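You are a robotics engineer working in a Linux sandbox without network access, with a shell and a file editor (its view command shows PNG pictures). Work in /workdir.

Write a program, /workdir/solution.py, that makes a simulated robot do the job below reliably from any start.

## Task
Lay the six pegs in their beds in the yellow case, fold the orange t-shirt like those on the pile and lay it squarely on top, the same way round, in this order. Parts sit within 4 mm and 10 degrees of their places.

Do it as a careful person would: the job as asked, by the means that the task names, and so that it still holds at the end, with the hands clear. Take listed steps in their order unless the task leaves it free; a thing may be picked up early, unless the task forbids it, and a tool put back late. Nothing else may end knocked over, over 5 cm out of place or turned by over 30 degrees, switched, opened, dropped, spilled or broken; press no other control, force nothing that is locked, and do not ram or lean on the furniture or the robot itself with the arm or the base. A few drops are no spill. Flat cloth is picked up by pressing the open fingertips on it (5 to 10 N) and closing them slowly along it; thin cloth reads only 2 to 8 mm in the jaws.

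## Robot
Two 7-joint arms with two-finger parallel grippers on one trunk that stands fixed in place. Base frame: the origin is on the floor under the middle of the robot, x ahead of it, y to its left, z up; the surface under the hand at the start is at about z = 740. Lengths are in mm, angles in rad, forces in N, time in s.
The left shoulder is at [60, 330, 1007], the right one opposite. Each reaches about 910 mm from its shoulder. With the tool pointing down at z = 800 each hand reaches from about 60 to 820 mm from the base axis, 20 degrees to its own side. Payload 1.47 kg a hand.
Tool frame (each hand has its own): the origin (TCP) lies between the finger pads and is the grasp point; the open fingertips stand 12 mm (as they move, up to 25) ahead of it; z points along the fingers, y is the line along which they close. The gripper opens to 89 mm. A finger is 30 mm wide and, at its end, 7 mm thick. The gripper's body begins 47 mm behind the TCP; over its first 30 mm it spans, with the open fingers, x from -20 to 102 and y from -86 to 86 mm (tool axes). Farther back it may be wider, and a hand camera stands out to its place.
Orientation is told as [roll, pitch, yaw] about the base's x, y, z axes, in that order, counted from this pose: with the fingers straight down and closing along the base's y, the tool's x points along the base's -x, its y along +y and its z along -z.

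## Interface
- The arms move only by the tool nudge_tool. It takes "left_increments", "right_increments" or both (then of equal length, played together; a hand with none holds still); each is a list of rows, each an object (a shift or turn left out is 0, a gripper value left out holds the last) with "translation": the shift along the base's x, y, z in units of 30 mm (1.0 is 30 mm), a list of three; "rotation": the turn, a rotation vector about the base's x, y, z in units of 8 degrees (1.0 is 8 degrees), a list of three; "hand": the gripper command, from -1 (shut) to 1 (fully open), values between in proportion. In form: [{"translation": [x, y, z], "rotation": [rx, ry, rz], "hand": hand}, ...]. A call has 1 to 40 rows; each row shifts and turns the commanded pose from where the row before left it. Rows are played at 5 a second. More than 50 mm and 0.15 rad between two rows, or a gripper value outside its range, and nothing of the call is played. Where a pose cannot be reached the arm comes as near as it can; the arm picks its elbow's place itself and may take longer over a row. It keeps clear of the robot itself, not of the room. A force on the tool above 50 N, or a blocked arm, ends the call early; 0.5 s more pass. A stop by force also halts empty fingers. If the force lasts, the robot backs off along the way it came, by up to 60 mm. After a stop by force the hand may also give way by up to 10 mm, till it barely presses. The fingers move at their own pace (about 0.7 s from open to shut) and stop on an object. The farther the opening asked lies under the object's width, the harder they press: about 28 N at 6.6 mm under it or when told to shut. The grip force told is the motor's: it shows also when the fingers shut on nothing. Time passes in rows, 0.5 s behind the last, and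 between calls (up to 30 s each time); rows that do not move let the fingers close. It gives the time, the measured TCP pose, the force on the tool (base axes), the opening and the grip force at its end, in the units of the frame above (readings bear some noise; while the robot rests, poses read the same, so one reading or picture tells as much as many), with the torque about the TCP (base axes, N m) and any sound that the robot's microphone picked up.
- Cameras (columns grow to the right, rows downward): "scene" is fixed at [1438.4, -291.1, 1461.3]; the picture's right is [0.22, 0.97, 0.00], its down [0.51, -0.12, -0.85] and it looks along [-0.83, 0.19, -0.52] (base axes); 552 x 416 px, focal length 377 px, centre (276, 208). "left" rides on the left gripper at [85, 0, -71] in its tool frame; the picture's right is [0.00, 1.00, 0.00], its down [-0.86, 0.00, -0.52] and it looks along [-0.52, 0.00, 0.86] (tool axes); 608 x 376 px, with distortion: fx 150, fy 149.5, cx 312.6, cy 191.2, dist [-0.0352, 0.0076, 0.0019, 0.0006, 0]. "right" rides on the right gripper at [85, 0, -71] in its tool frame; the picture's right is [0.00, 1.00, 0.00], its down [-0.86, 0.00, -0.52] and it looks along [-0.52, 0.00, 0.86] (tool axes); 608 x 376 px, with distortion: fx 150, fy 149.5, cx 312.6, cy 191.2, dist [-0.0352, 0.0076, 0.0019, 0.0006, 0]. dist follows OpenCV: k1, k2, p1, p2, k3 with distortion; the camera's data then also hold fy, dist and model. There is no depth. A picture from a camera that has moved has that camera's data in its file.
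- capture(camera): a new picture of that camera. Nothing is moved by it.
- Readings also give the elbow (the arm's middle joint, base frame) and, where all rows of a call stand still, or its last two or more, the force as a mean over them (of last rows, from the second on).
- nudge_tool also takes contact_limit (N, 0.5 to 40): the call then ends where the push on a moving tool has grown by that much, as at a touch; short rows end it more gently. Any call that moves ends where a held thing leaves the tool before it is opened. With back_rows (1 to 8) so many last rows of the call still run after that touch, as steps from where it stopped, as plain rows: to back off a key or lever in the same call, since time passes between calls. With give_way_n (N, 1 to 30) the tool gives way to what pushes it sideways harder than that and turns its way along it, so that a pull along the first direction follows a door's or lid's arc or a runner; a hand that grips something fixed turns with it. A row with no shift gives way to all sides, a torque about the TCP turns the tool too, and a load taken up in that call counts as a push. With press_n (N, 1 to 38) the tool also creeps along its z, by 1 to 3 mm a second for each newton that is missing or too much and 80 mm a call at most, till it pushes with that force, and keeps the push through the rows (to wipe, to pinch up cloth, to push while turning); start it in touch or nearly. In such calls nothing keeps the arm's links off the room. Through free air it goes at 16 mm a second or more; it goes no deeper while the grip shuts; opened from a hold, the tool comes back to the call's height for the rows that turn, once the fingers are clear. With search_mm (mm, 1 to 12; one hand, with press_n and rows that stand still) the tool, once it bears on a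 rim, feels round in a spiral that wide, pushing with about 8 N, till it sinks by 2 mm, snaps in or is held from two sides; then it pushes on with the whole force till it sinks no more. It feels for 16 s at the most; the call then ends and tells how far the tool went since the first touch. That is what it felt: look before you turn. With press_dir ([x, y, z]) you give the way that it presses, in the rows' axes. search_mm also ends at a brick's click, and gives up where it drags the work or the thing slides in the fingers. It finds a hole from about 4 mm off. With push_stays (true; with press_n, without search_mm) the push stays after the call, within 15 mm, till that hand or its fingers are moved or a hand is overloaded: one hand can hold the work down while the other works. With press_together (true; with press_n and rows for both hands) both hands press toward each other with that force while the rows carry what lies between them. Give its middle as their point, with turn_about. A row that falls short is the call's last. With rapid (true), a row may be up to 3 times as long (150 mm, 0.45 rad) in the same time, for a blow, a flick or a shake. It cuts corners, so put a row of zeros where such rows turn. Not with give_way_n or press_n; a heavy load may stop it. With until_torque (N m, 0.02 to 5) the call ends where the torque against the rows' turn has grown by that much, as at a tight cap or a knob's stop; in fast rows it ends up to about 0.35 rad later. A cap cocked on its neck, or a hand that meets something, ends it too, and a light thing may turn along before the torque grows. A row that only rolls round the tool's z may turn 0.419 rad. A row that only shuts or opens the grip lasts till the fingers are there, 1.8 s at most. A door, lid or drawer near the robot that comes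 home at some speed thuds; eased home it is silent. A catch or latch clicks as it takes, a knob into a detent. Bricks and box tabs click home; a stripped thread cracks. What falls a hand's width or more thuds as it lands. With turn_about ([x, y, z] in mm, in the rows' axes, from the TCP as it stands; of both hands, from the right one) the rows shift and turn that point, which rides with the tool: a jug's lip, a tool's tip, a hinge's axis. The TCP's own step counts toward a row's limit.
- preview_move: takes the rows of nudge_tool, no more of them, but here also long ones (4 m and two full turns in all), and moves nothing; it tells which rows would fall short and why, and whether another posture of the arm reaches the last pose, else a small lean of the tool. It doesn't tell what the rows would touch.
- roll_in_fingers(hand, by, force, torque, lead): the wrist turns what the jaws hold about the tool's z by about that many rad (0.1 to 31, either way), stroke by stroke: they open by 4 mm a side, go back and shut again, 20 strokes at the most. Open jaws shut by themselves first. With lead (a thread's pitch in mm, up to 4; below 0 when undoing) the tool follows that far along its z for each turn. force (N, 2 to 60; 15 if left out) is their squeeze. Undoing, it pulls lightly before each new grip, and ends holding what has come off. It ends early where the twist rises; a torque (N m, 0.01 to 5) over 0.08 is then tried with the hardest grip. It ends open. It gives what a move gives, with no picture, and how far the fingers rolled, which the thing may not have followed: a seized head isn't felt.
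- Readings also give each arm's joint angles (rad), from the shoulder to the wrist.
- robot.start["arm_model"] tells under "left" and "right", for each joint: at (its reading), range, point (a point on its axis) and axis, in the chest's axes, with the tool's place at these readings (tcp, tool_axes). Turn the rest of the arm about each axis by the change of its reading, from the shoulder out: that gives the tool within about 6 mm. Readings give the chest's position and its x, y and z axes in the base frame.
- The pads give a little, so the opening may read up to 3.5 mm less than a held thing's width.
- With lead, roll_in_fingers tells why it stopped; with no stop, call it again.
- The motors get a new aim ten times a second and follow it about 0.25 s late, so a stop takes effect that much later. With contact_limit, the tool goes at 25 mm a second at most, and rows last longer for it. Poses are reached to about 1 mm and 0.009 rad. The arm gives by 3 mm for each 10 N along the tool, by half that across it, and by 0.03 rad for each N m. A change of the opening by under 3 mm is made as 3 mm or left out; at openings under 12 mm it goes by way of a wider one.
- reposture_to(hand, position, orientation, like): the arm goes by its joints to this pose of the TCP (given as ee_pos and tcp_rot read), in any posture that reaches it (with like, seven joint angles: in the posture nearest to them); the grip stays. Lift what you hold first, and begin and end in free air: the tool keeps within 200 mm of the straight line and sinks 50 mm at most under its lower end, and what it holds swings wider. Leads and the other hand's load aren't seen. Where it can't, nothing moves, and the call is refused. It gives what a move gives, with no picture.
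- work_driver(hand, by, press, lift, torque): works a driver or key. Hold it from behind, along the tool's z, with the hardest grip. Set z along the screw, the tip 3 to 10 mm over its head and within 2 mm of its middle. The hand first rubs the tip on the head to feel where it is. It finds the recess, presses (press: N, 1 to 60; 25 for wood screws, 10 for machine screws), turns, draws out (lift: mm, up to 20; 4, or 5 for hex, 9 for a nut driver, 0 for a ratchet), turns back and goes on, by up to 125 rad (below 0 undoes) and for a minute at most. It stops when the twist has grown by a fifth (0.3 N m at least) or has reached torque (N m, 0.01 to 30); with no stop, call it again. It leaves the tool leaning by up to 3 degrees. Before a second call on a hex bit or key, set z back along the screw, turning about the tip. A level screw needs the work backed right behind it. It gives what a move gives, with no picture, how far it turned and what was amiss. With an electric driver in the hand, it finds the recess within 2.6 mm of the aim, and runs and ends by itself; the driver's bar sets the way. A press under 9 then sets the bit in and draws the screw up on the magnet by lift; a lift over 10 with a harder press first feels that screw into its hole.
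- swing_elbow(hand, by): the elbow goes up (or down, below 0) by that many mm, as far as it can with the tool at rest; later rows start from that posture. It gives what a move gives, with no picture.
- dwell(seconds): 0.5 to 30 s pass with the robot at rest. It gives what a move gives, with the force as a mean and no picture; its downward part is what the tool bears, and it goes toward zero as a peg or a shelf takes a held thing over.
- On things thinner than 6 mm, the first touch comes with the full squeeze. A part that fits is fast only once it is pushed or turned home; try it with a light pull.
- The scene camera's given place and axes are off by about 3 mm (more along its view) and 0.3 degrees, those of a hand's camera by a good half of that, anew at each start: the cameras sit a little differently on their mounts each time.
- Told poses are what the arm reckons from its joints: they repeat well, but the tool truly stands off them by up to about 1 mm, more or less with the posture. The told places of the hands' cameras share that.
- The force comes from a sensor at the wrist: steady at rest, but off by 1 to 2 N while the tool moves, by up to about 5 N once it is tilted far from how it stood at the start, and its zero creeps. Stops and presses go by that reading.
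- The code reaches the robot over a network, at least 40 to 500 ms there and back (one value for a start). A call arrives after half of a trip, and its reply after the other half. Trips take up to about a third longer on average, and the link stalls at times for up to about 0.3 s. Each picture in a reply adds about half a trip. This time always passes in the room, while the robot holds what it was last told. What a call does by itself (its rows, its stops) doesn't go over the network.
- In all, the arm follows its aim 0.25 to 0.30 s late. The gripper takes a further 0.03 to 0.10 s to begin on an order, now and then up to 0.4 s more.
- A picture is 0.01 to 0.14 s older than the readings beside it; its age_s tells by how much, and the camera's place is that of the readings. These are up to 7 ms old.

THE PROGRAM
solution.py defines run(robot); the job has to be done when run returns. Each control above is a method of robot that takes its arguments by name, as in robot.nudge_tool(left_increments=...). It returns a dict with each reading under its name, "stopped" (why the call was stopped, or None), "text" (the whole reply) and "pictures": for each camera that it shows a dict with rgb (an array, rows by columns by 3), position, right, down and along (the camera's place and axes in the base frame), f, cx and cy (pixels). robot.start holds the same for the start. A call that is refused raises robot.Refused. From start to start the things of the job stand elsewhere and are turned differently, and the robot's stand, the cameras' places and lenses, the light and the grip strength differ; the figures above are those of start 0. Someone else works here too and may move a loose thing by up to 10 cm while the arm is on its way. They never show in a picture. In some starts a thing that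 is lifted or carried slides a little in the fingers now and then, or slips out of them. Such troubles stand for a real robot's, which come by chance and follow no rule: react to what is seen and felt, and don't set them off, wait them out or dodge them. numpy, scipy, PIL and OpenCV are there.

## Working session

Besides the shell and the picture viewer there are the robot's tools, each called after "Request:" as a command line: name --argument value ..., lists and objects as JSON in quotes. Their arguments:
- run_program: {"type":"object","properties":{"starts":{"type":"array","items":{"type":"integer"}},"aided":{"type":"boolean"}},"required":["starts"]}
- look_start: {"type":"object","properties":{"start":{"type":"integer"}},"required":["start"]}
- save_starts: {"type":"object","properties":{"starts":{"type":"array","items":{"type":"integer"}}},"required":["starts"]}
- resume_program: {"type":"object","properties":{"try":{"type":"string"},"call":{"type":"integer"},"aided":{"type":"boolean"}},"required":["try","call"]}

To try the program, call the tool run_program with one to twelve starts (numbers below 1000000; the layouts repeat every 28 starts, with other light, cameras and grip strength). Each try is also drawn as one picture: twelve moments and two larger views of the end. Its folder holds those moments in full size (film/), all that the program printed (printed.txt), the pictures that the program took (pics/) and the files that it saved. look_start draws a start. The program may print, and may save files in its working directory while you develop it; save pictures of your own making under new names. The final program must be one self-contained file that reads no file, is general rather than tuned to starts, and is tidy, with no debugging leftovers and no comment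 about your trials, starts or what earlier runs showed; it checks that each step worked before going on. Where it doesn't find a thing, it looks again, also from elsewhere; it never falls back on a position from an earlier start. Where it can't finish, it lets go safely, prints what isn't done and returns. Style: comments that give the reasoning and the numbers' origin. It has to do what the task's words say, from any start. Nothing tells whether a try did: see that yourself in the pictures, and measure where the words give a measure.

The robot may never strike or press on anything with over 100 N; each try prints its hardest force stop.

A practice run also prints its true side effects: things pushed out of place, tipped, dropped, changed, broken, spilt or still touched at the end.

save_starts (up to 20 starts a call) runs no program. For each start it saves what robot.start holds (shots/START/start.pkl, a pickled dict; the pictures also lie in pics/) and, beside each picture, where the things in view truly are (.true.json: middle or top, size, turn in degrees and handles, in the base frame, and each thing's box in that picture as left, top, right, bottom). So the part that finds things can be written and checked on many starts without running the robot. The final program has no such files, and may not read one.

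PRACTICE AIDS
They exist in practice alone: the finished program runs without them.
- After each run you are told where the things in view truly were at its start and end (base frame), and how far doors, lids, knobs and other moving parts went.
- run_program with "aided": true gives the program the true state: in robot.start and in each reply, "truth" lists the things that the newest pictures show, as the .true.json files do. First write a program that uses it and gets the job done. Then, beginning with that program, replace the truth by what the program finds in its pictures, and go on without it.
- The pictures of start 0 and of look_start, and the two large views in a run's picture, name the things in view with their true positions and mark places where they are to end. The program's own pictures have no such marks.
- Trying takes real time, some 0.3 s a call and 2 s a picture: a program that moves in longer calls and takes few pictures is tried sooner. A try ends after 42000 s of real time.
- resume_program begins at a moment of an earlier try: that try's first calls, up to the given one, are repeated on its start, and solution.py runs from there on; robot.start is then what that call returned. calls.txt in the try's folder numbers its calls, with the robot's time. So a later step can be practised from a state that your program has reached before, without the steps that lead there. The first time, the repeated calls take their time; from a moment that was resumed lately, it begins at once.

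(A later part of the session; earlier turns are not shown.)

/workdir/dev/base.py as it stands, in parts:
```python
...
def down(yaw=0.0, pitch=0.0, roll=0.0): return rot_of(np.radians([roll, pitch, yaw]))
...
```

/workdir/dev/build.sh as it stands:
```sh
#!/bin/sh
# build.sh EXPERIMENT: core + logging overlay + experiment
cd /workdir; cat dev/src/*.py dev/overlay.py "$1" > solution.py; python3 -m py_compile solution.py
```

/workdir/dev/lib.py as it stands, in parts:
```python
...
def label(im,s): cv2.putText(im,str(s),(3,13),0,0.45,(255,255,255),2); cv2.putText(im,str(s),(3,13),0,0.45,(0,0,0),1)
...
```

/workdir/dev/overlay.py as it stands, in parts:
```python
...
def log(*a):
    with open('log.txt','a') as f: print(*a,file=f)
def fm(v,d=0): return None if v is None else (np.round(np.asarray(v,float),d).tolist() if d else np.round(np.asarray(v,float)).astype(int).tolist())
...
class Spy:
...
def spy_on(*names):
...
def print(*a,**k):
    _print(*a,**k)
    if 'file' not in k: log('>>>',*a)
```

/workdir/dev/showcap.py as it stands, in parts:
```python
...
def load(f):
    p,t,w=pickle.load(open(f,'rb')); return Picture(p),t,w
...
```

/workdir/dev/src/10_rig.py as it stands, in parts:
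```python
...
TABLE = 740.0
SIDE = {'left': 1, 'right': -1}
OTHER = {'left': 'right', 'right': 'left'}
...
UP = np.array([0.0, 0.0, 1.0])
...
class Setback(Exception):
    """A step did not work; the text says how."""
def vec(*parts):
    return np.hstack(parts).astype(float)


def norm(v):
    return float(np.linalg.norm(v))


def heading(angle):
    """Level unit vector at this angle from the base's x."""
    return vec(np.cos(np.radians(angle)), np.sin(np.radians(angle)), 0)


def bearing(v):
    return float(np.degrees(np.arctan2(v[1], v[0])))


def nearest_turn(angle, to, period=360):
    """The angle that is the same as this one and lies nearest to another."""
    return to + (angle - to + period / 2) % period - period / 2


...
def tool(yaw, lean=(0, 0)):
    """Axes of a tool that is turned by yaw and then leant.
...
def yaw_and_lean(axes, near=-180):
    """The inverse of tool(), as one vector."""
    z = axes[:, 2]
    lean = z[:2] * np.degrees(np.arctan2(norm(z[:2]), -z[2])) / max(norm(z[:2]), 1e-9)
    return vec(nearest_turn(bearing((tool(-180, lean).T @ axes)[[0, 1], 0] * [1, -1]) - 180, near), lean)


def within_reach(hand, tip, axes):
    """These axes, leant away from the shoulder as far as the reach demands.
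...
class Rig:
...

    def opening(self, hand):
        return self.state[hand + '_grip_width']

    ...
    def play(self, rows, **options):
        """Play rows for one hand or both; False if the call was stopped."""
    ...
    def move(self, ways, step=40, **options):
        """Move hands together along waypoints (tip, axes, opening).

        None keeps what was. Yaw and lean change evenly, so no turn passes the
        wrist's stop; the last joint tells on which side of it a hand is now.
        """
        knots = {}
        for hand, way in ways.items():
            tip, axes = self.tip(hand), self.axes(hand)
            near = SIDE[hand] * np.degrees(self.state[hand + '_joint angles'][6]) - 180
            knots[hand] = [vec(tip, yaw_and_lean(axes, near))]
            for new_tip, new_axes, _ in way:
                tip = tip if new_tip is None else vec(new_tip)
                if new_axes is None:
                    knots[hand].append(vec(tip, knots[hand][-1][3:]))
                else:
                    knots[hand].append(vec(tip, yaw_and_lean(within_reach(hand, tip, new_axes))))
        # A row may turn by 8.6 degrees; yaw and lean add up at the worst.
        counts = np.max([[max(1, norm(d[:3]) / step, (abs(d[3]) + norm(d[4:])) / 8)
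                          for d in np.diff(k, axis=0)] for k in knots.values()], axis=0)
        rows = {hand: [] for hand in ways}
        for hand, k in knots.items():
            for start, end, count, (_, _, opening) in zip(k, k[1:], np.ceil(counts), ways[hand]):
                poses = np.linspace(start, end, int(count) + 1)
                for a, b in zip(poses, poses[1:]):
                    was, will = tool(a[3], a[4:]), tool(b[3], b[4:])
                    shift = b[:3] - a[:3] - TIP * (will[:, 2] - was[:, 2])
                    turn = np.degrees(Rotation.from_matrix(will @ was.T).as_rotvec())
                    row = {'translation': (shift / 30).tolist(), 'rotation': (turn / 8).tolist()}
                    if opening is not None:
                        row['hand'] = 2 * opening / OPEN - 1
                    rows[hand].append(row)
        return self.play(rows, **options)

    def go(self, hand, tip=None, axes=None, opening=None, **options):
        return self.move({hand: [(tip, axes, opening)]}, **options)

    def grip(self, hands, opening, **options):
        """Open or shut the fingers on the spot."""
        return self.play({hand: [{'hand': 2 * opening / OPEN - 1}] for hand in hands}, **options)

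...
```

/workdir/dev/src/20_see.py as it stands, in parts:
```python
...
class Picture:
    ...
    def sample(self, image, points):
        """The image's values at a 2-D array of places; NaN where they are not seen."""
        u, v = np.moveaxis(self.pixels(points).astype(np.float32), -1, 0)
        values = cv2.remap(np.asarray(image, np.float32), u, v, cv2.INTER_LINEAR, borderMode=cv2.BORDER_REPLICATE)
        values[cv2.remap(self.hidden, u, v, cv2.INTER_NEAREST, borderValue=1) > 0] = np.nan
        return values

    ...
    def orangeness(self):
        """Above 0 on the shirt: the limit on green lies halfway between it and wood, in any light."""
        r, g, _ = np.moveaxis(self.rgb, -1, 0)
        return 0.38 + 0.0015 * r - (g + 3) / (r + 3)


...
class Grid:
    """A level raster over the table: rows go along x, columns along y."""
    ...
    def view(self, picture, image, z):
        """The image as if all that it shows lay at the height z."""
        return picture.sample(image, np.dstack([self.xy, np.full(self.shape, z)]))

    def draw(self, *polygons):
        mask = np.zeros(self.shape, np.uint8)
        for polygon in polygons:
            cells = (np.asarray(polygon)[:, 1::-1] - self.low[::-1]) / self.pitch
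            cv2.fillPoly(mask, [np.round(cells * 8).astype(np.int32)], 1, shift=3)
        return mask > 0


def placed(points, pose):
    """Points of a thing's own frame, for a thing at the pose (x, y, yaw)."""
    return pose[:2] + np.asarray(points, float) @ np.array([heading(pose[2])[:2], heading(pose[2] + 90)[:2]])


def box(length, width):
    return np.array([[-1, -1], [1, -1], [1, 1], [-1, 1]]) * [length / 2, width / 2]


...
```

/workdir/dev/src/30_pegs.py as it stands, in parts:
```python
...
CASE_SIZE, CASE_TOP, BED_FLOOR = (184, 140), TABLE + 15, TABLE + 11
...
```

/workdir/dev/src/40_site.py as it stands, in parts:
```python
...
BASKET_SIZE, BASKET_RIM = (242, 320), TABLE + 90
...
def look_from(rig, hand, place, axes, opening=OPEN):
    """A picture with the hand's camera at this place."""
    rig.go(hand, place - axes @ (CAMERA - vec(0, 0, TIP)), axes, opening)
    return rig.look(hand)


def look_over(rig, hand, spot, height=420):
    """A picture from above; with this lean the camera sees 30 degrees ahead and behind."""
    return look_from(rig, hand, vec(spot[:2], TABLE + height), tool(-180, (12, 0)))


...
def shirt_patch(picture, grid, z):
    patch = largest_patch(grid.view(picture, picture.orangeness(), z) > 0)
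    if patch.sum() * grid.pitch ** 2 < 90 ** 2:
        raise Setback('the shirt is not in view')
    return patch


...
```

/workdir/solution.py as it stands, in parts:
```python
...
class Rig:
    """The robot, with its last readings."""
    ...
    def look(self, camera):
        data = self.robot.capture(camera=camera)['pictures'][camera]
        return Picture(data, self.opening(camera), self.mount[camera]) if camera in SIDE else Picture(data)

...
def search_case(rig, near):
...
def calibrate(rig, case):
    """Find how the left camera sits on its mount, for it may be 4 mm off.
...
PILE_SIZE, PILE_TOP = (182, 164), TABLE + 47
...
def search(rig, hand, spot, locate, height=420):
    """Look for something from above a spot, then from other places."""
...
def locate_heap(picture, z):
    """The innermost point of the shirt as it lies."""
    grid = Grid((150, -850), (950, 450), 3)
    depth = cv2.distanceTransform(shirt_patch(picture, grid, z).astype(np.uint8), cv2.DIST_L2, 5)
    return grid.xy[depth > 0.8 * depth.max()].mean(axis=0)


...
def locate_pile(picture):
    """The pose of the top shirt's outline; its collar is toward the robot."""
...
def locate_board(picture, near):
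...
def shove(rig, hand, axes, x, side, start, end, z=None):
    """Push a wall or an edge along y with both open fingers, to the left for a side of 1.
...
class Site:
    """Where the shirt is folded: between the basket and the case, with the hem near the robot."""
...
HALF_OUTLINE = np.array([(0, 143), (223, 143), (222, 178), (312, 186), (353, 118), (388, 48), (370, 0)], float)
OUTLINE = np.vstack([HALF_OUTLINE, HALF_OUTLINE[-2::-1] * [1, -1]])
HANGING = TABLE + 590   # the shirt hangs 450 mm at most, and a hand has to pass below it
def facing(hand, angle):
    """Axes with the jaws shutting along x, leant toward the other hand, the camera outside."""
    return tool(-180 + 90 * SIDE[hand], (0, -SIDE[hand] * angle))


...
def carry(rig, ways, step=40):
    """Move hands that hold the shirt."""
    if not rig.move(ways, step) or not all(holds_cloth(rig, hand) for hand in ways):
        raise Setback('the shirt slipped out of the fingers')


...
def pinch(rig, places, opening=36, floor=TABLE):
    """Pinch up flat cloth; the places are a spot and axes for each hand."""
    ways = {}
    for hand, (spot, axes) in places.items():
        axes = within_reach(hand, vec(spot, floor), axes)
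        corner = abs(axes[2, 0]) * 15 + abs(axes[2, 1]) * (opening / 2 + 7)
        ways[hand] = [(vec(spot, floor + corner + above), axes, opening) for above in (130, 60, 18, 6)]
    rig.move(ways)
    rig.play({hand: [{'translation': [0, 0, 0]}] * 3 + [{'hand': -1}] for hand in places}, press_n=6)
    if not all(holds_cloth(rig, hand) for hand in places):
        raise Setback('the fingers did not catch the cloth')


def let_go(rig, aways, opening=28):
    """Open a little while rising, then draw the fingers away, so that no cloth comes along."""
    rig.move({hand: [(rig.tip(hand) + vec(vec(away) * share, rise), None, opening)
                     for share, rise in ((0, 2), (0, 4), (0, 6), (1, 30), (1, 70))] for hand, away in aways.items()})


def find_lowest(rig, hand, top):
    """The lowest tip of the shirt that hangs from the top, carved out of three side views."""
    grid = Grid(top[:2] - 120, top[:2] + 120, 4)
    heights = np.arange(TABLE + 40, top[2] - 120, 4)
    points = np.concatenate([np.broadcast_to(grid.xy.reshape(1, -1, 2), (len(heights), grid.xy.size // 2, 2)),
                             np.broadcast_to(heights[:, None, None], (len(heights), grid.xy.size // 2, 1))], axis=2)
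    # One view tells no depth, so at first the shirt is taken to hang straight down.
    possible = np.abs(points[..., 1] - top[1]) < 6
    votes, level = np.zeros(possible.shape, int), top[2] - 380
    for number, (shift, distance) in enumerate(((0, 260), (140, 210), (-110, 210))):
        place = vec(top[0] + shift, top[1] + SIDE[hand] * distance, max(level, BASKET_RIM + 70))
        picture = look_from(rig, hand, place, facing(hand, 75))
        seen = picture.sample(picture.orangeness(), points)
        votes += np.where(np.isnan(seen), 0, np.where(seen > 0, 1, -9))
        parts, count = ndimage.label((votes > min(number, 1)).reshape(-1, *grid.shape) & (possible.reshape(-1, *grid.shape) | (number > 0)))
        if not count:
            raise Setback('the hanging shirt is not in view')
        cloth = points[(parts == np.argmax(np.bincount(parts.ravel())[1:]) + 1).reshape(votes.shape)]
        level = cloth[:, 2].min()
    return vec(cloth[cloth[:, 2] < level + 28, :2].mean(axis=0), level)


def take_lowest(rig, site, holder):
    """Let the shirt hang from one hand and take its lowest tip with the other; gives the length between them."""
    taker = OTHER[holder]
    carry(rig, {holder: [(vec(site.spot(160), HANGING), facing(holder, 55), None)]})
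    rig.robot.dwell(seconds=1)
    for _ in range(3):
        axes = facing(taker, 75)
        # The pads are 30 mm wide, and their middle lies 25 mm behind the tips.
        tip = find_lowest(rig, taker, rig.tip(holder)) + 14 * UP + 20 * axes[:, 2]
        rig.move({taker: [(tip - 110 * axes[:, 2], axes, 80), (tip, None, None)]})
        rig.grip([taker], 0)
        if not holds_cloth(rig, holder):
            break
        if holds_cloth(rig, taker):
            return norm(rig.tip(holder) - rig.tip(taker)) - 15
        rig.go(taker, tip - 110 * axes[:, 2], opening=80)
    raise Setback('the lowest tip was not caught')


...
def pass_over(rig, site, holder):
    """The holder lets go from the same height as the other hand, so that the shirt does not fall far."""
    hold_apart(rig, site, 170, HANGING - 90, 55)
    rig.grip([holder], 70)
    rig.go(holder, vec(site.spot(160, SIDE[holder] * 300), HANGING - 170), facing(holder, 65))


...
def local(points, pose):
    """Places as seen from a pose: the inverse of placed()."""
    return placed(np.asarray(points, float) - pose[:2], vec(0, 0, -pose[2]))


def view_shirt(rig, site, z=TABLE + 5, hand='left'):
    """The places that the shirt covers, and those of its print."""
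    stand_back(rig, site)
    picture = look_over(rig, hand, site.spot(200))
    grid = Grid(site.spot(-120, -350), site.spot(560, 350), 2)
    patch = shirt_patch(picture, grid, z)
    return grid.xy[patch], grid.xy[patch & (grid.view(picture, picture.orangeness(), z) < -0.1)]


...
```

View /workdir/tmp/m1.png

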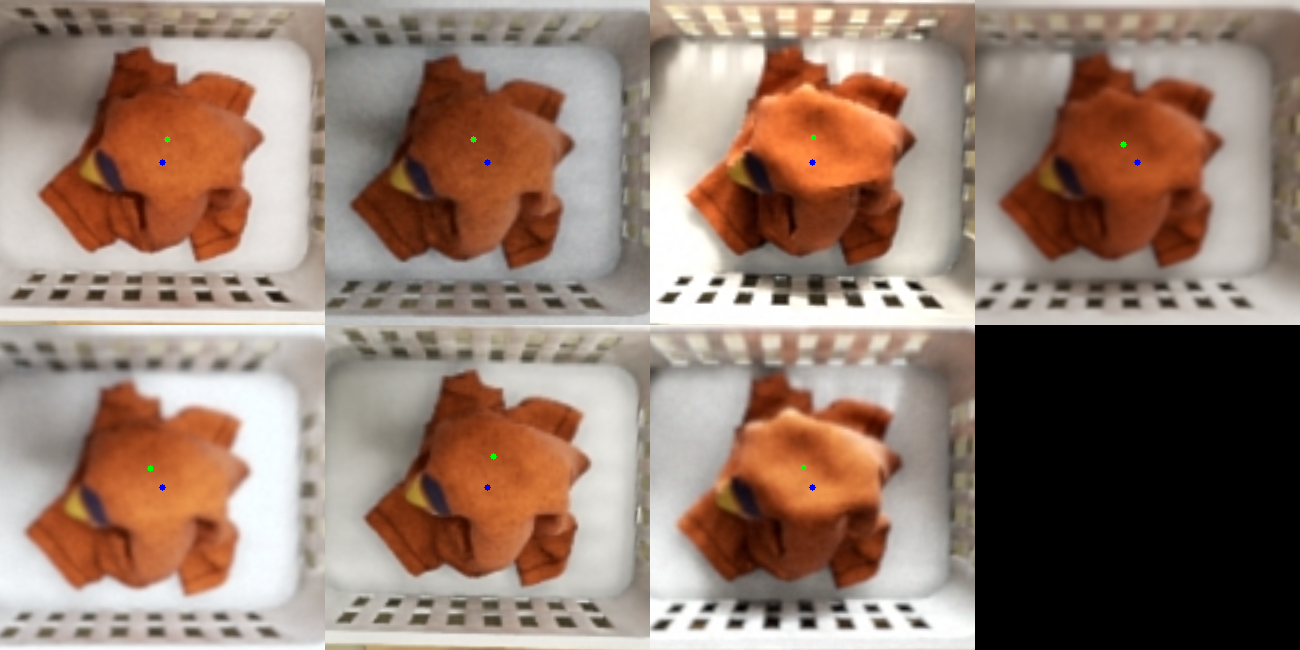

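```bash
cd /workdir; cat > dev/src/50_spread.py <<'E'
# ---------------------------------------------------------------- handling cloth

HANGING = TABLE + 590   # the shirt hangs 450 mm at most, and a hand has to pass below it


def facing(hand, angle):
    """Axes with the jaws shutting along x, leant toward the other hand, the camera outside."""
    return tool(-180 + 90 * SIDE[hand], (0, -SIDE[hand] * angle))


def holds_cloth(rig, hand):
    return 0.5 < rig.opening(hand) < 25


def carry(rig, ways, step=40):
    """Move hands that hold the shirt."""
    if not rig.move(ways, step) or not all(holds_cloth(rig, hand) for hand in ways):
        raise Setback('the shirt slipped out of the fingers')


def stand_back(rig, site, hands=SIDE):
    rig.move({hand: [(vec(rig.tip(hand)[:2], max(rig.tip(hand)[2], TABLE + 150)), None, None),
                     (vec(site.spot(130, 300 * SIDE[hand]), TABLE + 300), tool(-180), None)] for hand in hands})


def pinch(rig, places, opening=36, floor=TABLE):
    """Pinch up flat cloth; the places are a spot and axes for each hand."""
    ways = {}
    for hand, (spot, axes) in places.items():
        axes = within_reach(hand, vec(spot, floor), axes)
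        corner = abs(axes[2, 0]) * 15 + abs(axes[2, 1]) * (opening / 2 + 7)
        ways[hand] = [(vec(spot, floor + corner + above), axes, opening) for above in (130, 60, 18, 6)]
    rig.move(ways)
    rig.play({hand: [{'translation': [0, 0, 0]}] * 3 + [{'hand': -1}] for hand in places}, press_n=6)
    if not all(holds_cloth(rig, hand) for hand in places):
        raise Setback('the fingers did not catch the cloth')


def let_go(rig, aways, opening=28):
    """Open a little while rising, then draw the fingers away, so that no cloth comes along."""
    rig.move({hand: [(rig.tip(hand) + vec(vec(away) * share, rise), None, opening)
                     for share, rise in ((0, 2), (0, 4), (0, 6), (1, 30), (1, 70))] for hand, away in aways.items()})


def span(rig):
    return norm(rig.tip('left') - rig.tip('right'))


def tauten(rig, hand, longest):
    """Draw one hand from the other till the cloth between them pulls; gives their distance."""
    fixed = rig.tip(OTHER[hand])
    rig.go(hand, fixed + (rig.tip(hand) - fixed) * max(1, longest / span(rig)), step=5, contact_limit=3)
    if not all(holds_cloth(rig, hand) for hand in SIDE):
        raise Setback('the shirt slipped out of the fingers')
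    return span(rig)


def shake(rig, hand, way):
    there, back, rest = ({'translation': (vec(way) * sign / 30).tolist()} for sign in (1, -1, 0))
    rig.play({hand: [there, rest, back, rest] * 3 + [rest] * 4}, rapid=True)


# ---------------------------------------------------------------- spreading the shirt

# One half of the flat shirt's outline, from the hem round the sleeve to the collar:
# lengths from the hem and from the centre line.
HALF_OUTLINE = np.array([(0, 143), (223, 143), (222, 178), (312, 186), (353, 118), (388, 48), (370, 0)], float)
OUTLINE = np.vstack([HALF_OUTLINE, HALF_OUTLINE[-2::-1] * [1, -1], [(0, -143)]])[:-1]


def local(points, pose):
    """Places as seen from a pose: the inverse of placed()."""
    return placed(np.asarray(points, float) - pose[:2], vec(0, 0, -pose[2]))


def view_shirt(rig, site, z=TABLE + 5, hand='left'):
    """The places that the shirt covers, and those of its print."""
    stand_back(rig, site)
    picture = look_over(rig, hand, site.spot(200))
    grid = Grid(site.spot(-120, -350), site.spot(560, 350), 2)
    patch = shirt_patch(picture, grid, z)
    return grid.xy[patch], grid.xy[patch & (grid.view(picture, picture.orangeness(), z) < -0.1)]


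def corner(cloth, score):
    """Where to pinch the corner that scores highest: amid the cloth within 30 mm of it."""
    return cloth[np.linalg.norm(cloth - cloth[np.argmax(score)], axis=1) < 30].mean(axis=0)


def fit_shirt(cloth):
    """The flat outline's pose (that of the hem's middle) and the share of it that the cloth leaves bare."""
    grid = Grid((-60, -260), (460, 260), 2)
    flat = grid.draw(OUTLINE)
    middle = grid.xy[flat].mean(axis=0)

    def covered(pose):
        cells = np.round((local(cloth, pose) - grid.low) / grid.pitch).astype(int)
        return flat[tuple(np.clip(cells, 0, np.array(flat.shape) - 1).T)].sum() / flat.sum()

    pose = max((vec(cloth.mean(axis=0) - middle[0] * heading(yaw)[:2], yaw) for yaw in range(-24, 25, 3)), key=covered)
    for size in (8, 4, 4, 2, 2, 1, 1):
        steps = [vec(0, 0, 0), vec(size, 0, 0), vec(0, size, 0), vec(0, -size * 0.9, size / 4)]
        pose = max((pose + sign * step for step in steps for sign in (1, -1)), key=covered)
    return pose, 1 - covered(pose)


def locate_tip(picture):
    """The corner that sticks out farthest from the shirt as it lies, and the shirt's middle."""
    grid = Grid((150, -850), (950, 450), 2)
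    cloth = grid.xy[shirt_patch(picture, grid, TABLE + 8)]
    middle = cloth.mean(axis=0)
    return corner(cloth, np.linalg.norm(cloth - middle, axis=1)), middle


def lift_by_tip(rig, hand, tip, middle, floor=TABLE):
    """The camera's side of the hand is over the shirt, where no wall of the basket can be."""
    yaw = np.clip(nearest_turn(bearing(middle - tip) - 180, -180), -300, -60)
    rig.go(hand, vec(tip, TABLE + 220), tool(yaw), 36)
    pinch(rig, {hand: (tip, tool(yaw))}, floor=floor)
    carry(rig, {hand: [(vec(tip + share * (middle - tip), TABLE + height), None, None)
                       for share, height in ((0.1, 50), (1, 200), (1, 540))]})


def find_lowest(rig, hand, top):
    """The lowest tip of the shirt that hangs from the top, carved out of three side views."""
    grid = Grid(top[:2] - 120, top[:2] + 120, 4)
    points = np.array([np.column_stack([grid.xy.reshape(-1, 2), np.full(grid.xy.size // 2, z)])
                       for z in np.arange(TABLE + 40, top[2] - 120, 4)])
    votes, level = np.zeros(points.shape[:2], int), top[2] - 400
    for number, (shift, distance) in enumerate(((0, 260), (140, 210), (-110, 210))):
        place = vec(top[0] + shift, top[1] + SIDE[hand] * distance, max(level, BASKET_RIM + 70))
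        picture = look_from(rig, hand, place, facing(hand, 75))
        seen = picture.sample(picture.orangeness(), points)
        votes += np.where(np.isnan(seen), 0, np.where(seen > 0, 1, -9))
        # One view tells no depth, so at first the shirt is taken to hang straight down.
        solid = votes > 1 if number else (votes > 0) & (np.abs(points[..., 1] - top[1]) < 6)
        parts, count = ndimage.label(solid.reshape(-1, *grid.shape))
        if not count:
            raise Setback('the hanging shirt is not in view')
        cloth = points[(parts == np.argmax(np.bincount(parts.ravel())[1:]) + 1).reshape(votes.shape)]
        level = cloth[:, 2].min()
    return vec(cloth[cloth[:, 2] < level + 24, :2].mean(axis=0), level)


def hang(rig, site, holder):
    carry(rig, {holder: [(vec(site.spot(160), HANGING), facing(holder, 55), None)]})


def take_lowest(rig, taker):
    """Take the lowest tip of the shirt that hangs from the other hand."""
    axes = facing(taker, 75)
    for _ in range(3):
        # The pads are 30 mm wide, and their middle lies 25 mm behind the tips.
        tip = find_lowest(rig, taker, rig.tip(OTHER[taker])) + 10 * UP + 20 * axes[:, 2]
        rig.move({taker: [(tip - 110 * axes[:, 2], axes, 70), (tip, None, None)]})
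        rig.grip([taker], 0)
        if holds_cloth(rig, taker):
            return
        rig.go(taker, tip - 110 * axes[:, 2], opening=70)
    raise Setback('the lowest tip was not caught')


def hold_apart(rig, site, apart, height, angle):
    carry(rig, {hand: [(vec(site.spot(160, SIDE[hand] * apart / 2), height), facing(hand, angle), None)] for hand in SIDE})


def pass_over(rig, site, holder):
    """The holder lets go from the same height as the other hand, so that the shirt does not fall far."""
    hold_apart(rig, site, 170, HANGING - 90, 55)
    rig.grip([holder], 70)
    rig.go(holder, vec(site.spot(160, SIDE[holder] * 300), HANGING - 170), facing(holder, 65))


def lay(rig, middle, way, apart, drop):
    """Lay the shirt out by drawing it over the table along x while the hands sink.

    The hands end so far apart at this middle. They get there going away from
    the robot (way 1) or toward it, with a drop of cloth behind them.
    """
    start, top = middle - [way * (drop + 20), 0], TABLE + drop + 40
    carry(rig, {hand: [(vec(spot + [0, SIDE[hand] * apart / 2], z), tool(nearest_turn(-90, rig.yaw(hand), 180)), None)
                       for spot, z in ((start, top), (start, top - 30), ((start + middle) / 2, TABLE + drop / 2 + 12),
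                                       (middle, TABLE + 16))] for hand in SIDE}, 35)
    let_go(rig, {hand: (22 * way, 0) for hand in SIDE})


def lift_by_corners(rig, corners, over, drop, longest):
    """Pinch two corners and lift them over the rest, so that nothing is dragged; gives the taut length between them."""
    right, left = sorted(corners, key=lambda spot: spot[1])
    places = {'left': left, 'right': right}
    line, here = bearing(left - right), (left + right) / 2
    yaw = nearest_turn(line, -170, 180)
    rig.move({hand: [(vec(spot, TABLE + 230), tool(yaw), 36)] for hand, spot in places.items()})
    pinch(rig, {hand: (spot, tool(yaw)) for hand, spot in places.items()})
    half = norm(left - right) / 2 - 5
    carry(rig, {hand: [(vec(here + share * (over - here) + SIDE[hand] * half * heading(line + turn * (90 - line))[:2],
                            TABLE + height), tool(yaw + turn * (90 - line)), None)
                       for share, height, turn in ((0.05, 30, 0), (0.6, 0.45 * drop, 0), (0.9, 0.85 * drop, 0.3),
                                                   (1, drop + 40, 1))] for hand in SIDE})
    return tauten(rig, 'left', longest)


def find_sleeves(cloth, middle):
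    """The sleeves of a shirt that lies doubled along its diagonal, which runs along y through this middle."""
    behind, aside = middle[0] - cloth[:, 0], cloth[:, 1] - middle[1]
    # The diagonal's end at a sleeve has the shoulder beside it; that at the hem is pointed.
    side = np.sign(np.sum(aside > aside.max() - 90) - np.sum(aside < aside.min() + 90))
    return corner(cloth, side * aside - 0.3 * behind), corner(cloth, behind - 0.5 * side * aside)


def find_hem(cloth):
    """The two corners of the end that is near the robot."""
    end = cloth[cloth[:, 0] < cloth[:, 0].min() + 130]
    return [corner(end, side * end[:, 1] - end[:, 0]) for side in (1, -1)]
E
cat > dev/src/60_fold.py <<'E'


# ---------------------------------------------------------------- folding

def turn_over(rig, moves, rise):
    """Carry pinched edges over in an arc. A move is (start, end, yaw, first lean, last lean)."""
    carry(rig, {hand: [(vec(start + (end - start) * (1 - np.cos(np.pi * t)) / 2,
                            TABLE + rise * norm(end - start) / 2 * np.sin(np.pi * t) + 4 + 13 * t),
                        tool(yaw, vec(first) + t * (vec(last) - first)), None) for t in np.arange(1, 9) / 8]
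                for hand, (start, end, yaw, first, last) in moves.items()}, 28)
    let_go(rig, {hand: 18 * (end - start) / norm(end - start) for hand, (start, end, *_) in moves.items()}, 26)
E
python3 - <<'E'
s=open('/workdir/dev/src/10_rig.py').read()
s=s.replace("""    def opening(self, hand):""","""    def attitude(self, hand):
        \"\"\"Yaw and lean; the last joint tells on which side of the wrist's stop the hand is.\"\"\"
        return yaw_and_lean(self.axes(hand), SIDE[hand] * np.degrees(self.state[hand + '_joint angles'][6]) - 180)

    def opening(self, hand):""")
s=s.replace("""        None keeps what was. Yaw and lean change evenly, so no turn passes the
        wrist's stop; the last joint tells on which side of it a hand is now.
""","""        None keeps what was. Yaw and lean change evenly, so no turn passes the wrist's stop.
""")
s=s.replace("""            tip, axes = self.tip(hand), self.axes(hand)
            near = SIDE[hand] * np.degrees(self.state[hand + '_joint angles'][6]) - 180
            knots[hand] = [vec(tip, yaw_and_lean(axes, near))]
""","""            tip = self.tip(hand)
            knots[hand] = [vec(tip, self.attitude(hand))]
""")
open('/workdir/dev/src/10_rig.py','w').write(s)
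s=open('/workdir/dev/src/50_spread.py').read()
s=s.replace("rig.yaw(hand)","rig.attitude(hand)[0]").replace("OUTLINE = np.vstack([HALF_OUTLINE, HALF_OUTLINE[-2::-1] * [1, -1], [(0, -143)]])[:-1]","OUTLINE = np.vstack([HALF_OUTLINE, HALF_OUTLINE[-2::-1] * [1, -1]])")
open('/workdir/dev/src/50_spread.py','w').write(s)
E
python3 - <<'E'
exec(open('/workdir/dev/lib.py').read())
L=pickle.load(open('/workdir/tmp/layouts.pkl','rb'))
for s,d in L.items():
    c=d['yellow peg case']; b=d['t-shirt pile board']; k=d['small white clothes basket']
    ce=placed(box(*CASE_SIZE),vec(c['centre'][:2],c['yaw']))[:,1].min()
    y=min(ce-200,b['centre'][1]+110+265); hem=b['centre'][0]-125-238
    print(s,'y',round(y),'hem',hem,'board',b['centre'][:2],b['yaw'],'basket',k['centre'][:2],'shove',round(k['centre'][1]+160-(y-228)),'case',c['centre'][:2],round(ce),'tray',d['peg tray']['centre'][:2],d['peg tray']['yaw'])
print(OUTLINE.tolist())
E
```

```text
0 y -214 hem 337.0 board [700.0, -589.0] 87.0 basket [426.0, -558.0] shove 44 case [520.0, 137.0] 21 tray [732.0, 156.0] 83.0
10 y -55 hem 332.0 board [695.0, -430.0] 88.0 basket [420.0, -411.0] shove 32 case [507.0, 335.0] 223 tray [712.0, 312.0] 99.0
12 y -194 hem 333.0 board [696.0, -567.0] 87.0 basket [418.0, -561.0] shove 21 case [489.0, 119.0] 6 tray [737.0, 149.0] 93.0
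17 y -66 hem 387.0 board [750.0, -441.0] 87.0 basket [480.0, -460.0] shove -6 case [531.0, 293.0] 197 tray [765.0, 256.0] 91.0
19 y -43 hem 333.0 board [696.0, -418.0] 93.0 basket [418.0, -396.0] shove 35 case [521.0, 264.0] 160 tray [735.0, 287.0] 80.0
2 y -47 hem 338.0 board [701.0, -406.0] 93.0 basket [428.0, -419.0] shove 16 case [512.0, 258.0] 153 tray [739.0, 312.0] 86.0
4 y -104 hem 286.0 board [649.0, -479.0] 87.0 basket [371.0, -453.0] shove 39 case [468.0, 246.0] 134 tray [675.0, 275.0] 90.0
8 y -116 hem 380.0 board [743.0, -491.0] 88.0 basket [469.0, -431.0] shove 73 case [588.0, 186.0] 89 tray [770.0, 270.0] 83.0
26 y -24 hem 287.0 board [650.0, -399.0] 86.0 basket [381.0, -364.0] shove 48 case [473.0, 308.0] 193 tray [685.0, 375.0] 90.0
1 y -1 hem 334.0 board [697.0, -376.0] 94.0 basket [430.0, -360.0] shove 29 case [515.0, 281.0] 202 tray [733.0, 354.0] 80.0
24 y -215 hem 322.0 board [685.0, -590.0] 90.0 basket [430.0, -560.0] shove 43 case [509.0, 132.0] 27 tray [717.0, 168.0] 92.0
[[0.0, 143.0], [223.0, 143.0], [222.0, 178.0], [312.0, 186.0], [353.0, 118.0], [388.0, 48.0], [370.0, 0.0], [388.0, -48.0], [353.0, -118.0], [312.0, -186.0], [222.0, -178.0], [223.0, -143.0], [0.0, -143.0]]
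```

```bash
cd /workdir; cat >> dev/overlay.py <<'E'
P0={0:406.4,1:460.6,2:450.5,3:420.6,4:473.7,5:444.1,6:384.8,7:365.0,8:428.0,9:451.0,10:389.0,11:385.6,12:404.8,13:449.7,14:387.2,15:398.2,16:374.2,17:443.4,18:376.6,19:381.5,20:443.5,21:422.4,22:381.4,23:436.0,24:362.3,25:445.6,26:457.4,27:455.0}
def variant(robot,starts): return int(np.argmin([abs(P0[s]-robot.start['right_ee_pos'][0]) for s in starts]))
_move=Rig.move
def move(self,ways,step=40,**o):
    ok=_move(self,ways,step,**o)
    for h,w in ways.items():
        t=[x[0] for x in w if x[0] is not None]
        if t and 'contact_limit' not in o and norm(self.tip(h)-t[-1])>6: log('    SHORT',h,fm(t[-1]),fm(self.tip(h)-t[-1]))
    return ok
Rig.move=move
E
cat > dev/x_s2.py <<'E'
DRY=False
STARTS=[0,1,4,8,12,17,19,24,2,10,26,6]
spy_on('find_lowest','locate_basket','locate_pile','locate_board','tauten','find_sleeves','find_hem','fit_shirt','locate_tip')
def SH(): return np.array(THINGS['orange t-shirt']['own_corners'])[:,:2]
def T(rig,what):
    if not DRY: log('   *',what); rig.look('scene')
FAKE=[None]
def fake(site,P,pose):
    g=Grid(site.spot(-120,-350),site.spot(560,350),2); FAKE[0]=g.xy[g.draw(*[placed(p,pose) for p in P])]
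if DRY:
    def holds_cloth(rig,hand): return True
    def lift_by_tip(rig,hand,tip,middle,floor=0): rig.go(hand,vec(tip,TABLE+540),tool(-90),0)
    def find_lowest(rig,hand,top): look_from(rig,hand,top+[0,SIDE[hand]*260,-400],facing(hand,75)); return top-[0,0,420]
    def tauten(rig,hand,longest): return longest-30
    def view_shirt(rig,site,z=0,hand='left'):
        stand_back(rig,site); return FAKE[0],[]
def reach_out(q,side,v0,v1):
    m=(q[:,0]>v0)&(q[:,0]<v1); return np.percentile(side*q[m,1],99.5)
def side_fold(rig,site,cloth,pose,side,var):
    q=local(cloth,pose); far='left' if side>0 else 'right'; near=OTHER[far]
    uh=reach_out(q,side,5,45); us=reach_out(q,side,255,290)
    fh,fs=(87,87) if side>0 else (np.clip(174-reach_out(q,1,10,70),75,100),np.clip(174-reach_out(q,1,240,320),75,100))
    v0=np.percentile(q[(side*q[:,1]>uh-40)&(q[:,0]<100),0],1)
    log('   fold',side,fm(pose),fm([uh,us,v0,fh,fs]))
    out=side*heading(pose[2]+90)[:2]; yaw=pose[2]-180
    P=lambda v,u:placed([(v,side*u)],pose)[0]
    inset=[14,26,16,18][var]; opening=[36,36,36,50][var]
    moves={near:(P(v0+20,uh-10),P(v0+20,2*fh+18-uh+10),yaw,0*out,28*out)}
    if var==2: moves[far]=(P(272,us-inset),P(272,2*fs+29-us+inset),yaw+90*side,-18*out,35*out)
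    else: moves[far]=(P(272,us-inset),P(272,2*fs+opening/2-us+inset),yaw,-[10,0,0,10][var]*out,38*out)
    rig.move({h:[(vec(m[0][0],site.y+SIDE[h]*140,TABLE+240),tool(-180),36),(vec(m[0],TABLE+170),tool(m[2],m[3]),opening)] for h,m in moves.items()})
    pinch(rig,{h:(m[0],tool(m[2],m[3])) for h,m in moves.items()},opening)
    turn_over(rig,moves,0.8)
    rig.move({h:[(vec(rig.tip(h)[0],site.y+SIDE[h]*140,TABLE+200),None,None)] for h in SIDE})
def half_fold(rig,site,cloth,pose):
    q=local(cloth,pose); mid=(reach_out(q,1,20,350)-reach_out(q,-1,20,350))/2
    lo,hi=np.percentile(q[:,0],[0.5,99.9]); ahead=heading(pose[2])[:2]; left=heading(pose[2]+90)[:2]
    moves={}
    for h,s in SIDE.items():
        u=mid+s*64; vp=np.percentile(q[abs(q[:,1]-u)<12,0],99.5)-20
        moves[h]=(placed([(vp,u)],pose)[0],placed([(lo+hi+18-vp,u)],pose)[0],pose[2]-180+90*s,-s*18*left,-s*14*left+12*ahead)
    log('   half',fm([mid,lo,hi]),[fm(m[0]) for m in moves.values()])
    pinch(rig,{h:(m[0],tool(m[2],m[3])) for h,m in moves.items()})
    turn_over(rig,moves,0.85)
def bring_board(rig,site):
    b=search(rig,'right',site.board-[30,0,0],lambda p:locate_board(p,locate_pile(p)-[7,0,0]),300)
    goal=min(site.y+60,-60)
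    shove(rig,'right',tool(-270,(0,-10)),b[0]-25,1,b[1]-110,goal-110)
    return vec(b[0],goal,0)
def lay_on_pile(rig,site,cloth,pile,var):
    (cx,cy),(w,hh),a=cv2.minAreaRect(cloth.astype(np.float32)); pose=vec(cx,cy,nearest_turn(a,0,90))
    q=local(cloth,pose); lo=np.percentile(q[:,0],2); hi=np.percentile(q[:,0],99); mid=np.mean(np.percentile(q[:,1],[2,98]))
    log('   package',fm(pose),fm([w,hh,lo,hi,mid]))
    ahead=heading(pose[2])[:2]; left=heading(pose[2]+90)[:2]
    lean,opening,inset,way=[(0,54,18,1),(14,44,13,1),(0,40,12,-1)][var]
    edge_=lo if way>0 else hi
    pinch(rig,{h:(placed([(edge_+way*inset,mid+s*60)],pose)[0],tool(pose[2]-180+90*s,-s*13*left+lean*ahead)) for h,s in SIDE.items()},opening)
    L=hi-lo-inset-opening/2
    ways={h:[(vec(placed([(edge_+way*(inset+x),mid+s*61)],pose)[0],TABLE+z),None,None) for x,z in ((3,20),(25,80),(80,140),(L+10,L+45),(L+10,L+100))] for h,s in SIDE.items()}
    carry(rig,ways,28); T(rig,'package up')
    ahead=heading(pile[2])[:2]; left=heading(pile[2]+90)[:2]; far=PILE_SIZE[0]/2
    ways={h:[(vec(placed([(way*(far-x),s*61)],pile)[0],PILE_TOP+z),tool(pile[2]-180+90*s,-s*13*left+(30 if way>0 else 0)*ahead),None) for x,z in ((10,L+50),(10,L+20),(14,L),(0.4*L,0.85*L),(0.72*L,0.58*L),(0.93*L,0.3*L),(L+2,14))] for h,s in SIDE.items()}
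    carry(rig,{h:w[:2] for h,w in ways.items()},28); T(rig,'over pile')
    carry(rig,{h:w[2:] for h,w in ways.items()},25); T(rig,'down')
    let_go(rig,{h:-22*way*ahead for h in SIDE},34)
def get_diagonal(rig,site,holder,kind):
    for attempt in range(4):
        taker=OTHER[holder]
        hang(rig,site,holder); T(rig,'hang')
        if kind or attempt:
            shake(rig,holder,[(0,0,-130),(0,0,-130),(130,0,0)][kind]); T(rig,'shaken')
        else: rig.robot.dwell(seconds=1)
        take_lowest(rig,taker)
        L=tauten(rig,taker,475); T(rig,'taut')
        if L>390: return L
        if attempt==1: pass_over(rig,site,holder); holder=taker
        else:
            rig.grip([taker],70); rig.go(taker,rig.tip(taker)-130*rig.axes(taker)[:,2])
    return L
def checked(found,true,cloth):
    true=[corner(cloth,-np.linalg.norm(cloth-t,axis=1)) for t in true]
    if DRY or max(min(norm(f-t) for f in found) for t in true)<75: return found
    log('   VISION WRONG',fm(found),fm(true)); return true
def by_sleeves(rig,site,sleeves):
    L=lift_by_corners(rig,sleeves,site.spot(230),310,385); T(rig,'sleeves up')
    lay(rig,site.spot(325),1,L-14,305)
    fake(site,[np.minimum(OUTLINE,[312,999])],vec(site.spot(15),0))
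    return view_shirt(rig,site)
def unfold(rig,site,v):
    holder='right'
    if v%4==3 and not DRY:
        heap=search(rig,'right',site.basket,lambda p:locate_heap(p,TABLE+60))-[19,5]
        rig.move({'right':[(vec(heap,TABLE+180),tool(-180),60),(vec(heap,TABLE+63),None,None)]}); rig.grip(['right'],0)
        carry(rig,{'right':[(vec(heap,TABLE+480),None,None)]})
        hang(rig,site,'right'); shake(rig,'right',(0,0,-130)); T(rig,'heap'); take_lowest(rig,'left'); pass_over(rig,site,'right'); holder='left'
    else: lift_by_tip(rig,'right',*search(rig,'right',site.basket,locate_tip),TABLE+4)
    for attempt in range(2):
        L=get_diagonal(rig,site,holder,v%3)
        hold_apart(rig,site,L-45,TABLE+330,10)
        lay(rig,site.spot(385,-15),1,L-18,260)
        s=1 if v%2 else -1
        fake(site,[[(0,225*s),(-77,205*s),(-216,110*s),(-256,-42*s),(-185,-98*s),(0,-225*s)]],vec(site.spot(385,-15),0))
        cloth,_=view_shirt(rig,site)
        cloth,pr=by_sleeves(rig,site,checked(find_sleeves(cloth,site.spot(385,-15)),SH()[2:],cloth)); log('   print',len(pr))
        if DRY or attempt or SH()[3,1]<SH()[2,1]: break
        log('   WRONG PARITY')
        lift_by_tip(rig,'right',corner(cloth,cloth[:,1]+0.3*cloth[:,0]),cloth.mean(0)); holder='right'
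    for attempt in range(2):
        L=lift_by_corners(rig,checked(find_hem(cloth),SH()[:2],cloth),site.spot(230),385,300); T(rig,'hem up')
        lay(rig,site.spot(20),-1,L-14,375)
        fake(site,[OUTLINE],vec(site.spot(0),3))
        cloth,pr=view_shirt(rig,site); log('   print',len(pr))
        pose,bare=fit_shirt(cloth)
        if bare<0.07 or attempt: return cloth,pose
        cloth,pr=by_sleeves(rig,site,checked([corner(cloth,s*cloth[:,1]+0.3*cloth[:,0]) for s in (1,-1)],SH()[2:],cloth))
def body(robot):
    v=variant(robot,STARTS); log('variant',v)
    rig=Rig(Spy(robot))
    rig.move({'left':[(vec(500,270,1050),tool(-270),None)],'right':[(vec(480,-330,1080),tool(-180),None)]})
    case=search_case(rig,vec(520,220,0)); calibrate(rig,case)
    rig.go('left',vec(450,280,1050),tool(-180))
    site=Site(rig,case); log('site',site.hem,site.y)
    edge_=site.basket[1]+160; goal=min(edge_,site.y-228)
    if edge_-goal>8: shove(rig,'right',tool(-90),site.basket[0],-1,edge_,goal,BASKET_RIM-40)
    site.basket[1]+=goal-edge_
    stand_back(rig,site)
    cloth,pose=unfold(rig,site,v)
    fv=[0,1,2,3,1,2,3,0,2,3,0,1][v]
    side_fold(rig,site,cloth,pose,1,fv)
    fake(site,[np.minimum(OUTLINE,[999,87])],pose)
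    cloth,_=view_shirt(rig,site)
    side_fold(rig,site,cloth,pose,-1,fv)
    fake(site,[np.clip(OUTLINE,[-9,-87],[999,87])],pose)
    cloth,_=view_shirt(rig,site)
    half_fold(rig,site,cloth,pose)
    fake(site,[np.clip(OUTLINE,[-9,-87],[194,87])],pose)
    cloth,_=view_shirt(rig,site,TABLE+12)
    stand_back(rig,site)
    b=bring_board(rig,site)
    stand_back(rig,site)
    pile=locate_pile(look_over(rig,'left',b[:2]-[60,0],330)); pile[2]=locate_board(rig.look('left'),pile-[7,0,0])[2]
    cloth,_=view_shirt(rig,site,TABLE+12)
    stand_back(rig,site)
    lay_on_pile(rig,site,cloth,pile,v//4)
    stand_back(rig,site)
    b=locate_board(look_over(rig,'left',b[:2]-[30,0],330),pile-[7,0,0]); stand_back(rig,site); rig.look('scene')
    if b[1]+110>-90:
        shove(rig,'left',tool(-270,(0,-45)),b[0]-25,-1,b[1]+110,-125); stand_back(rig,site,['left'])
        b=locate_board(look_over(rig,'right',vec(b[0]-30,-215),330),vec(b[0],-235,b[2]))
    shove(rig,'right',tool(-90,(0,-8)),b[0]-25,-1,b[1]+110,site.board[1]+110)
    if edge_-goal>8: shove(rig,'right',tool(-90),site.basket[0],1,goal-20,edge_-20,BASKET_RIM-40)
    look_over(rig,'right',site.board[:2]-[30,0],330)
def run(robot):
    try: body(robot)
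    except Exception:
        import traceback; log(traceback.format_exc())
E
sed 's/^DRY=False/DRY=True/; s/^STARTS=.*/STARTS=[0,1,4,8,17,24]/; s/v=variant(robot,STARTS); log/v=[2,1,4,8,11,7][variant(robot,STARTS)]; log/' dev/x_s2.py > tmp/x_dry.py; sh dev/build.sh tmp/x_dry.py; grep -n "^DRY\|^STARTS" solution.py
```

```text
1036:DRY=True
1037:STARTS=[0,1,4,8,17,24]
```

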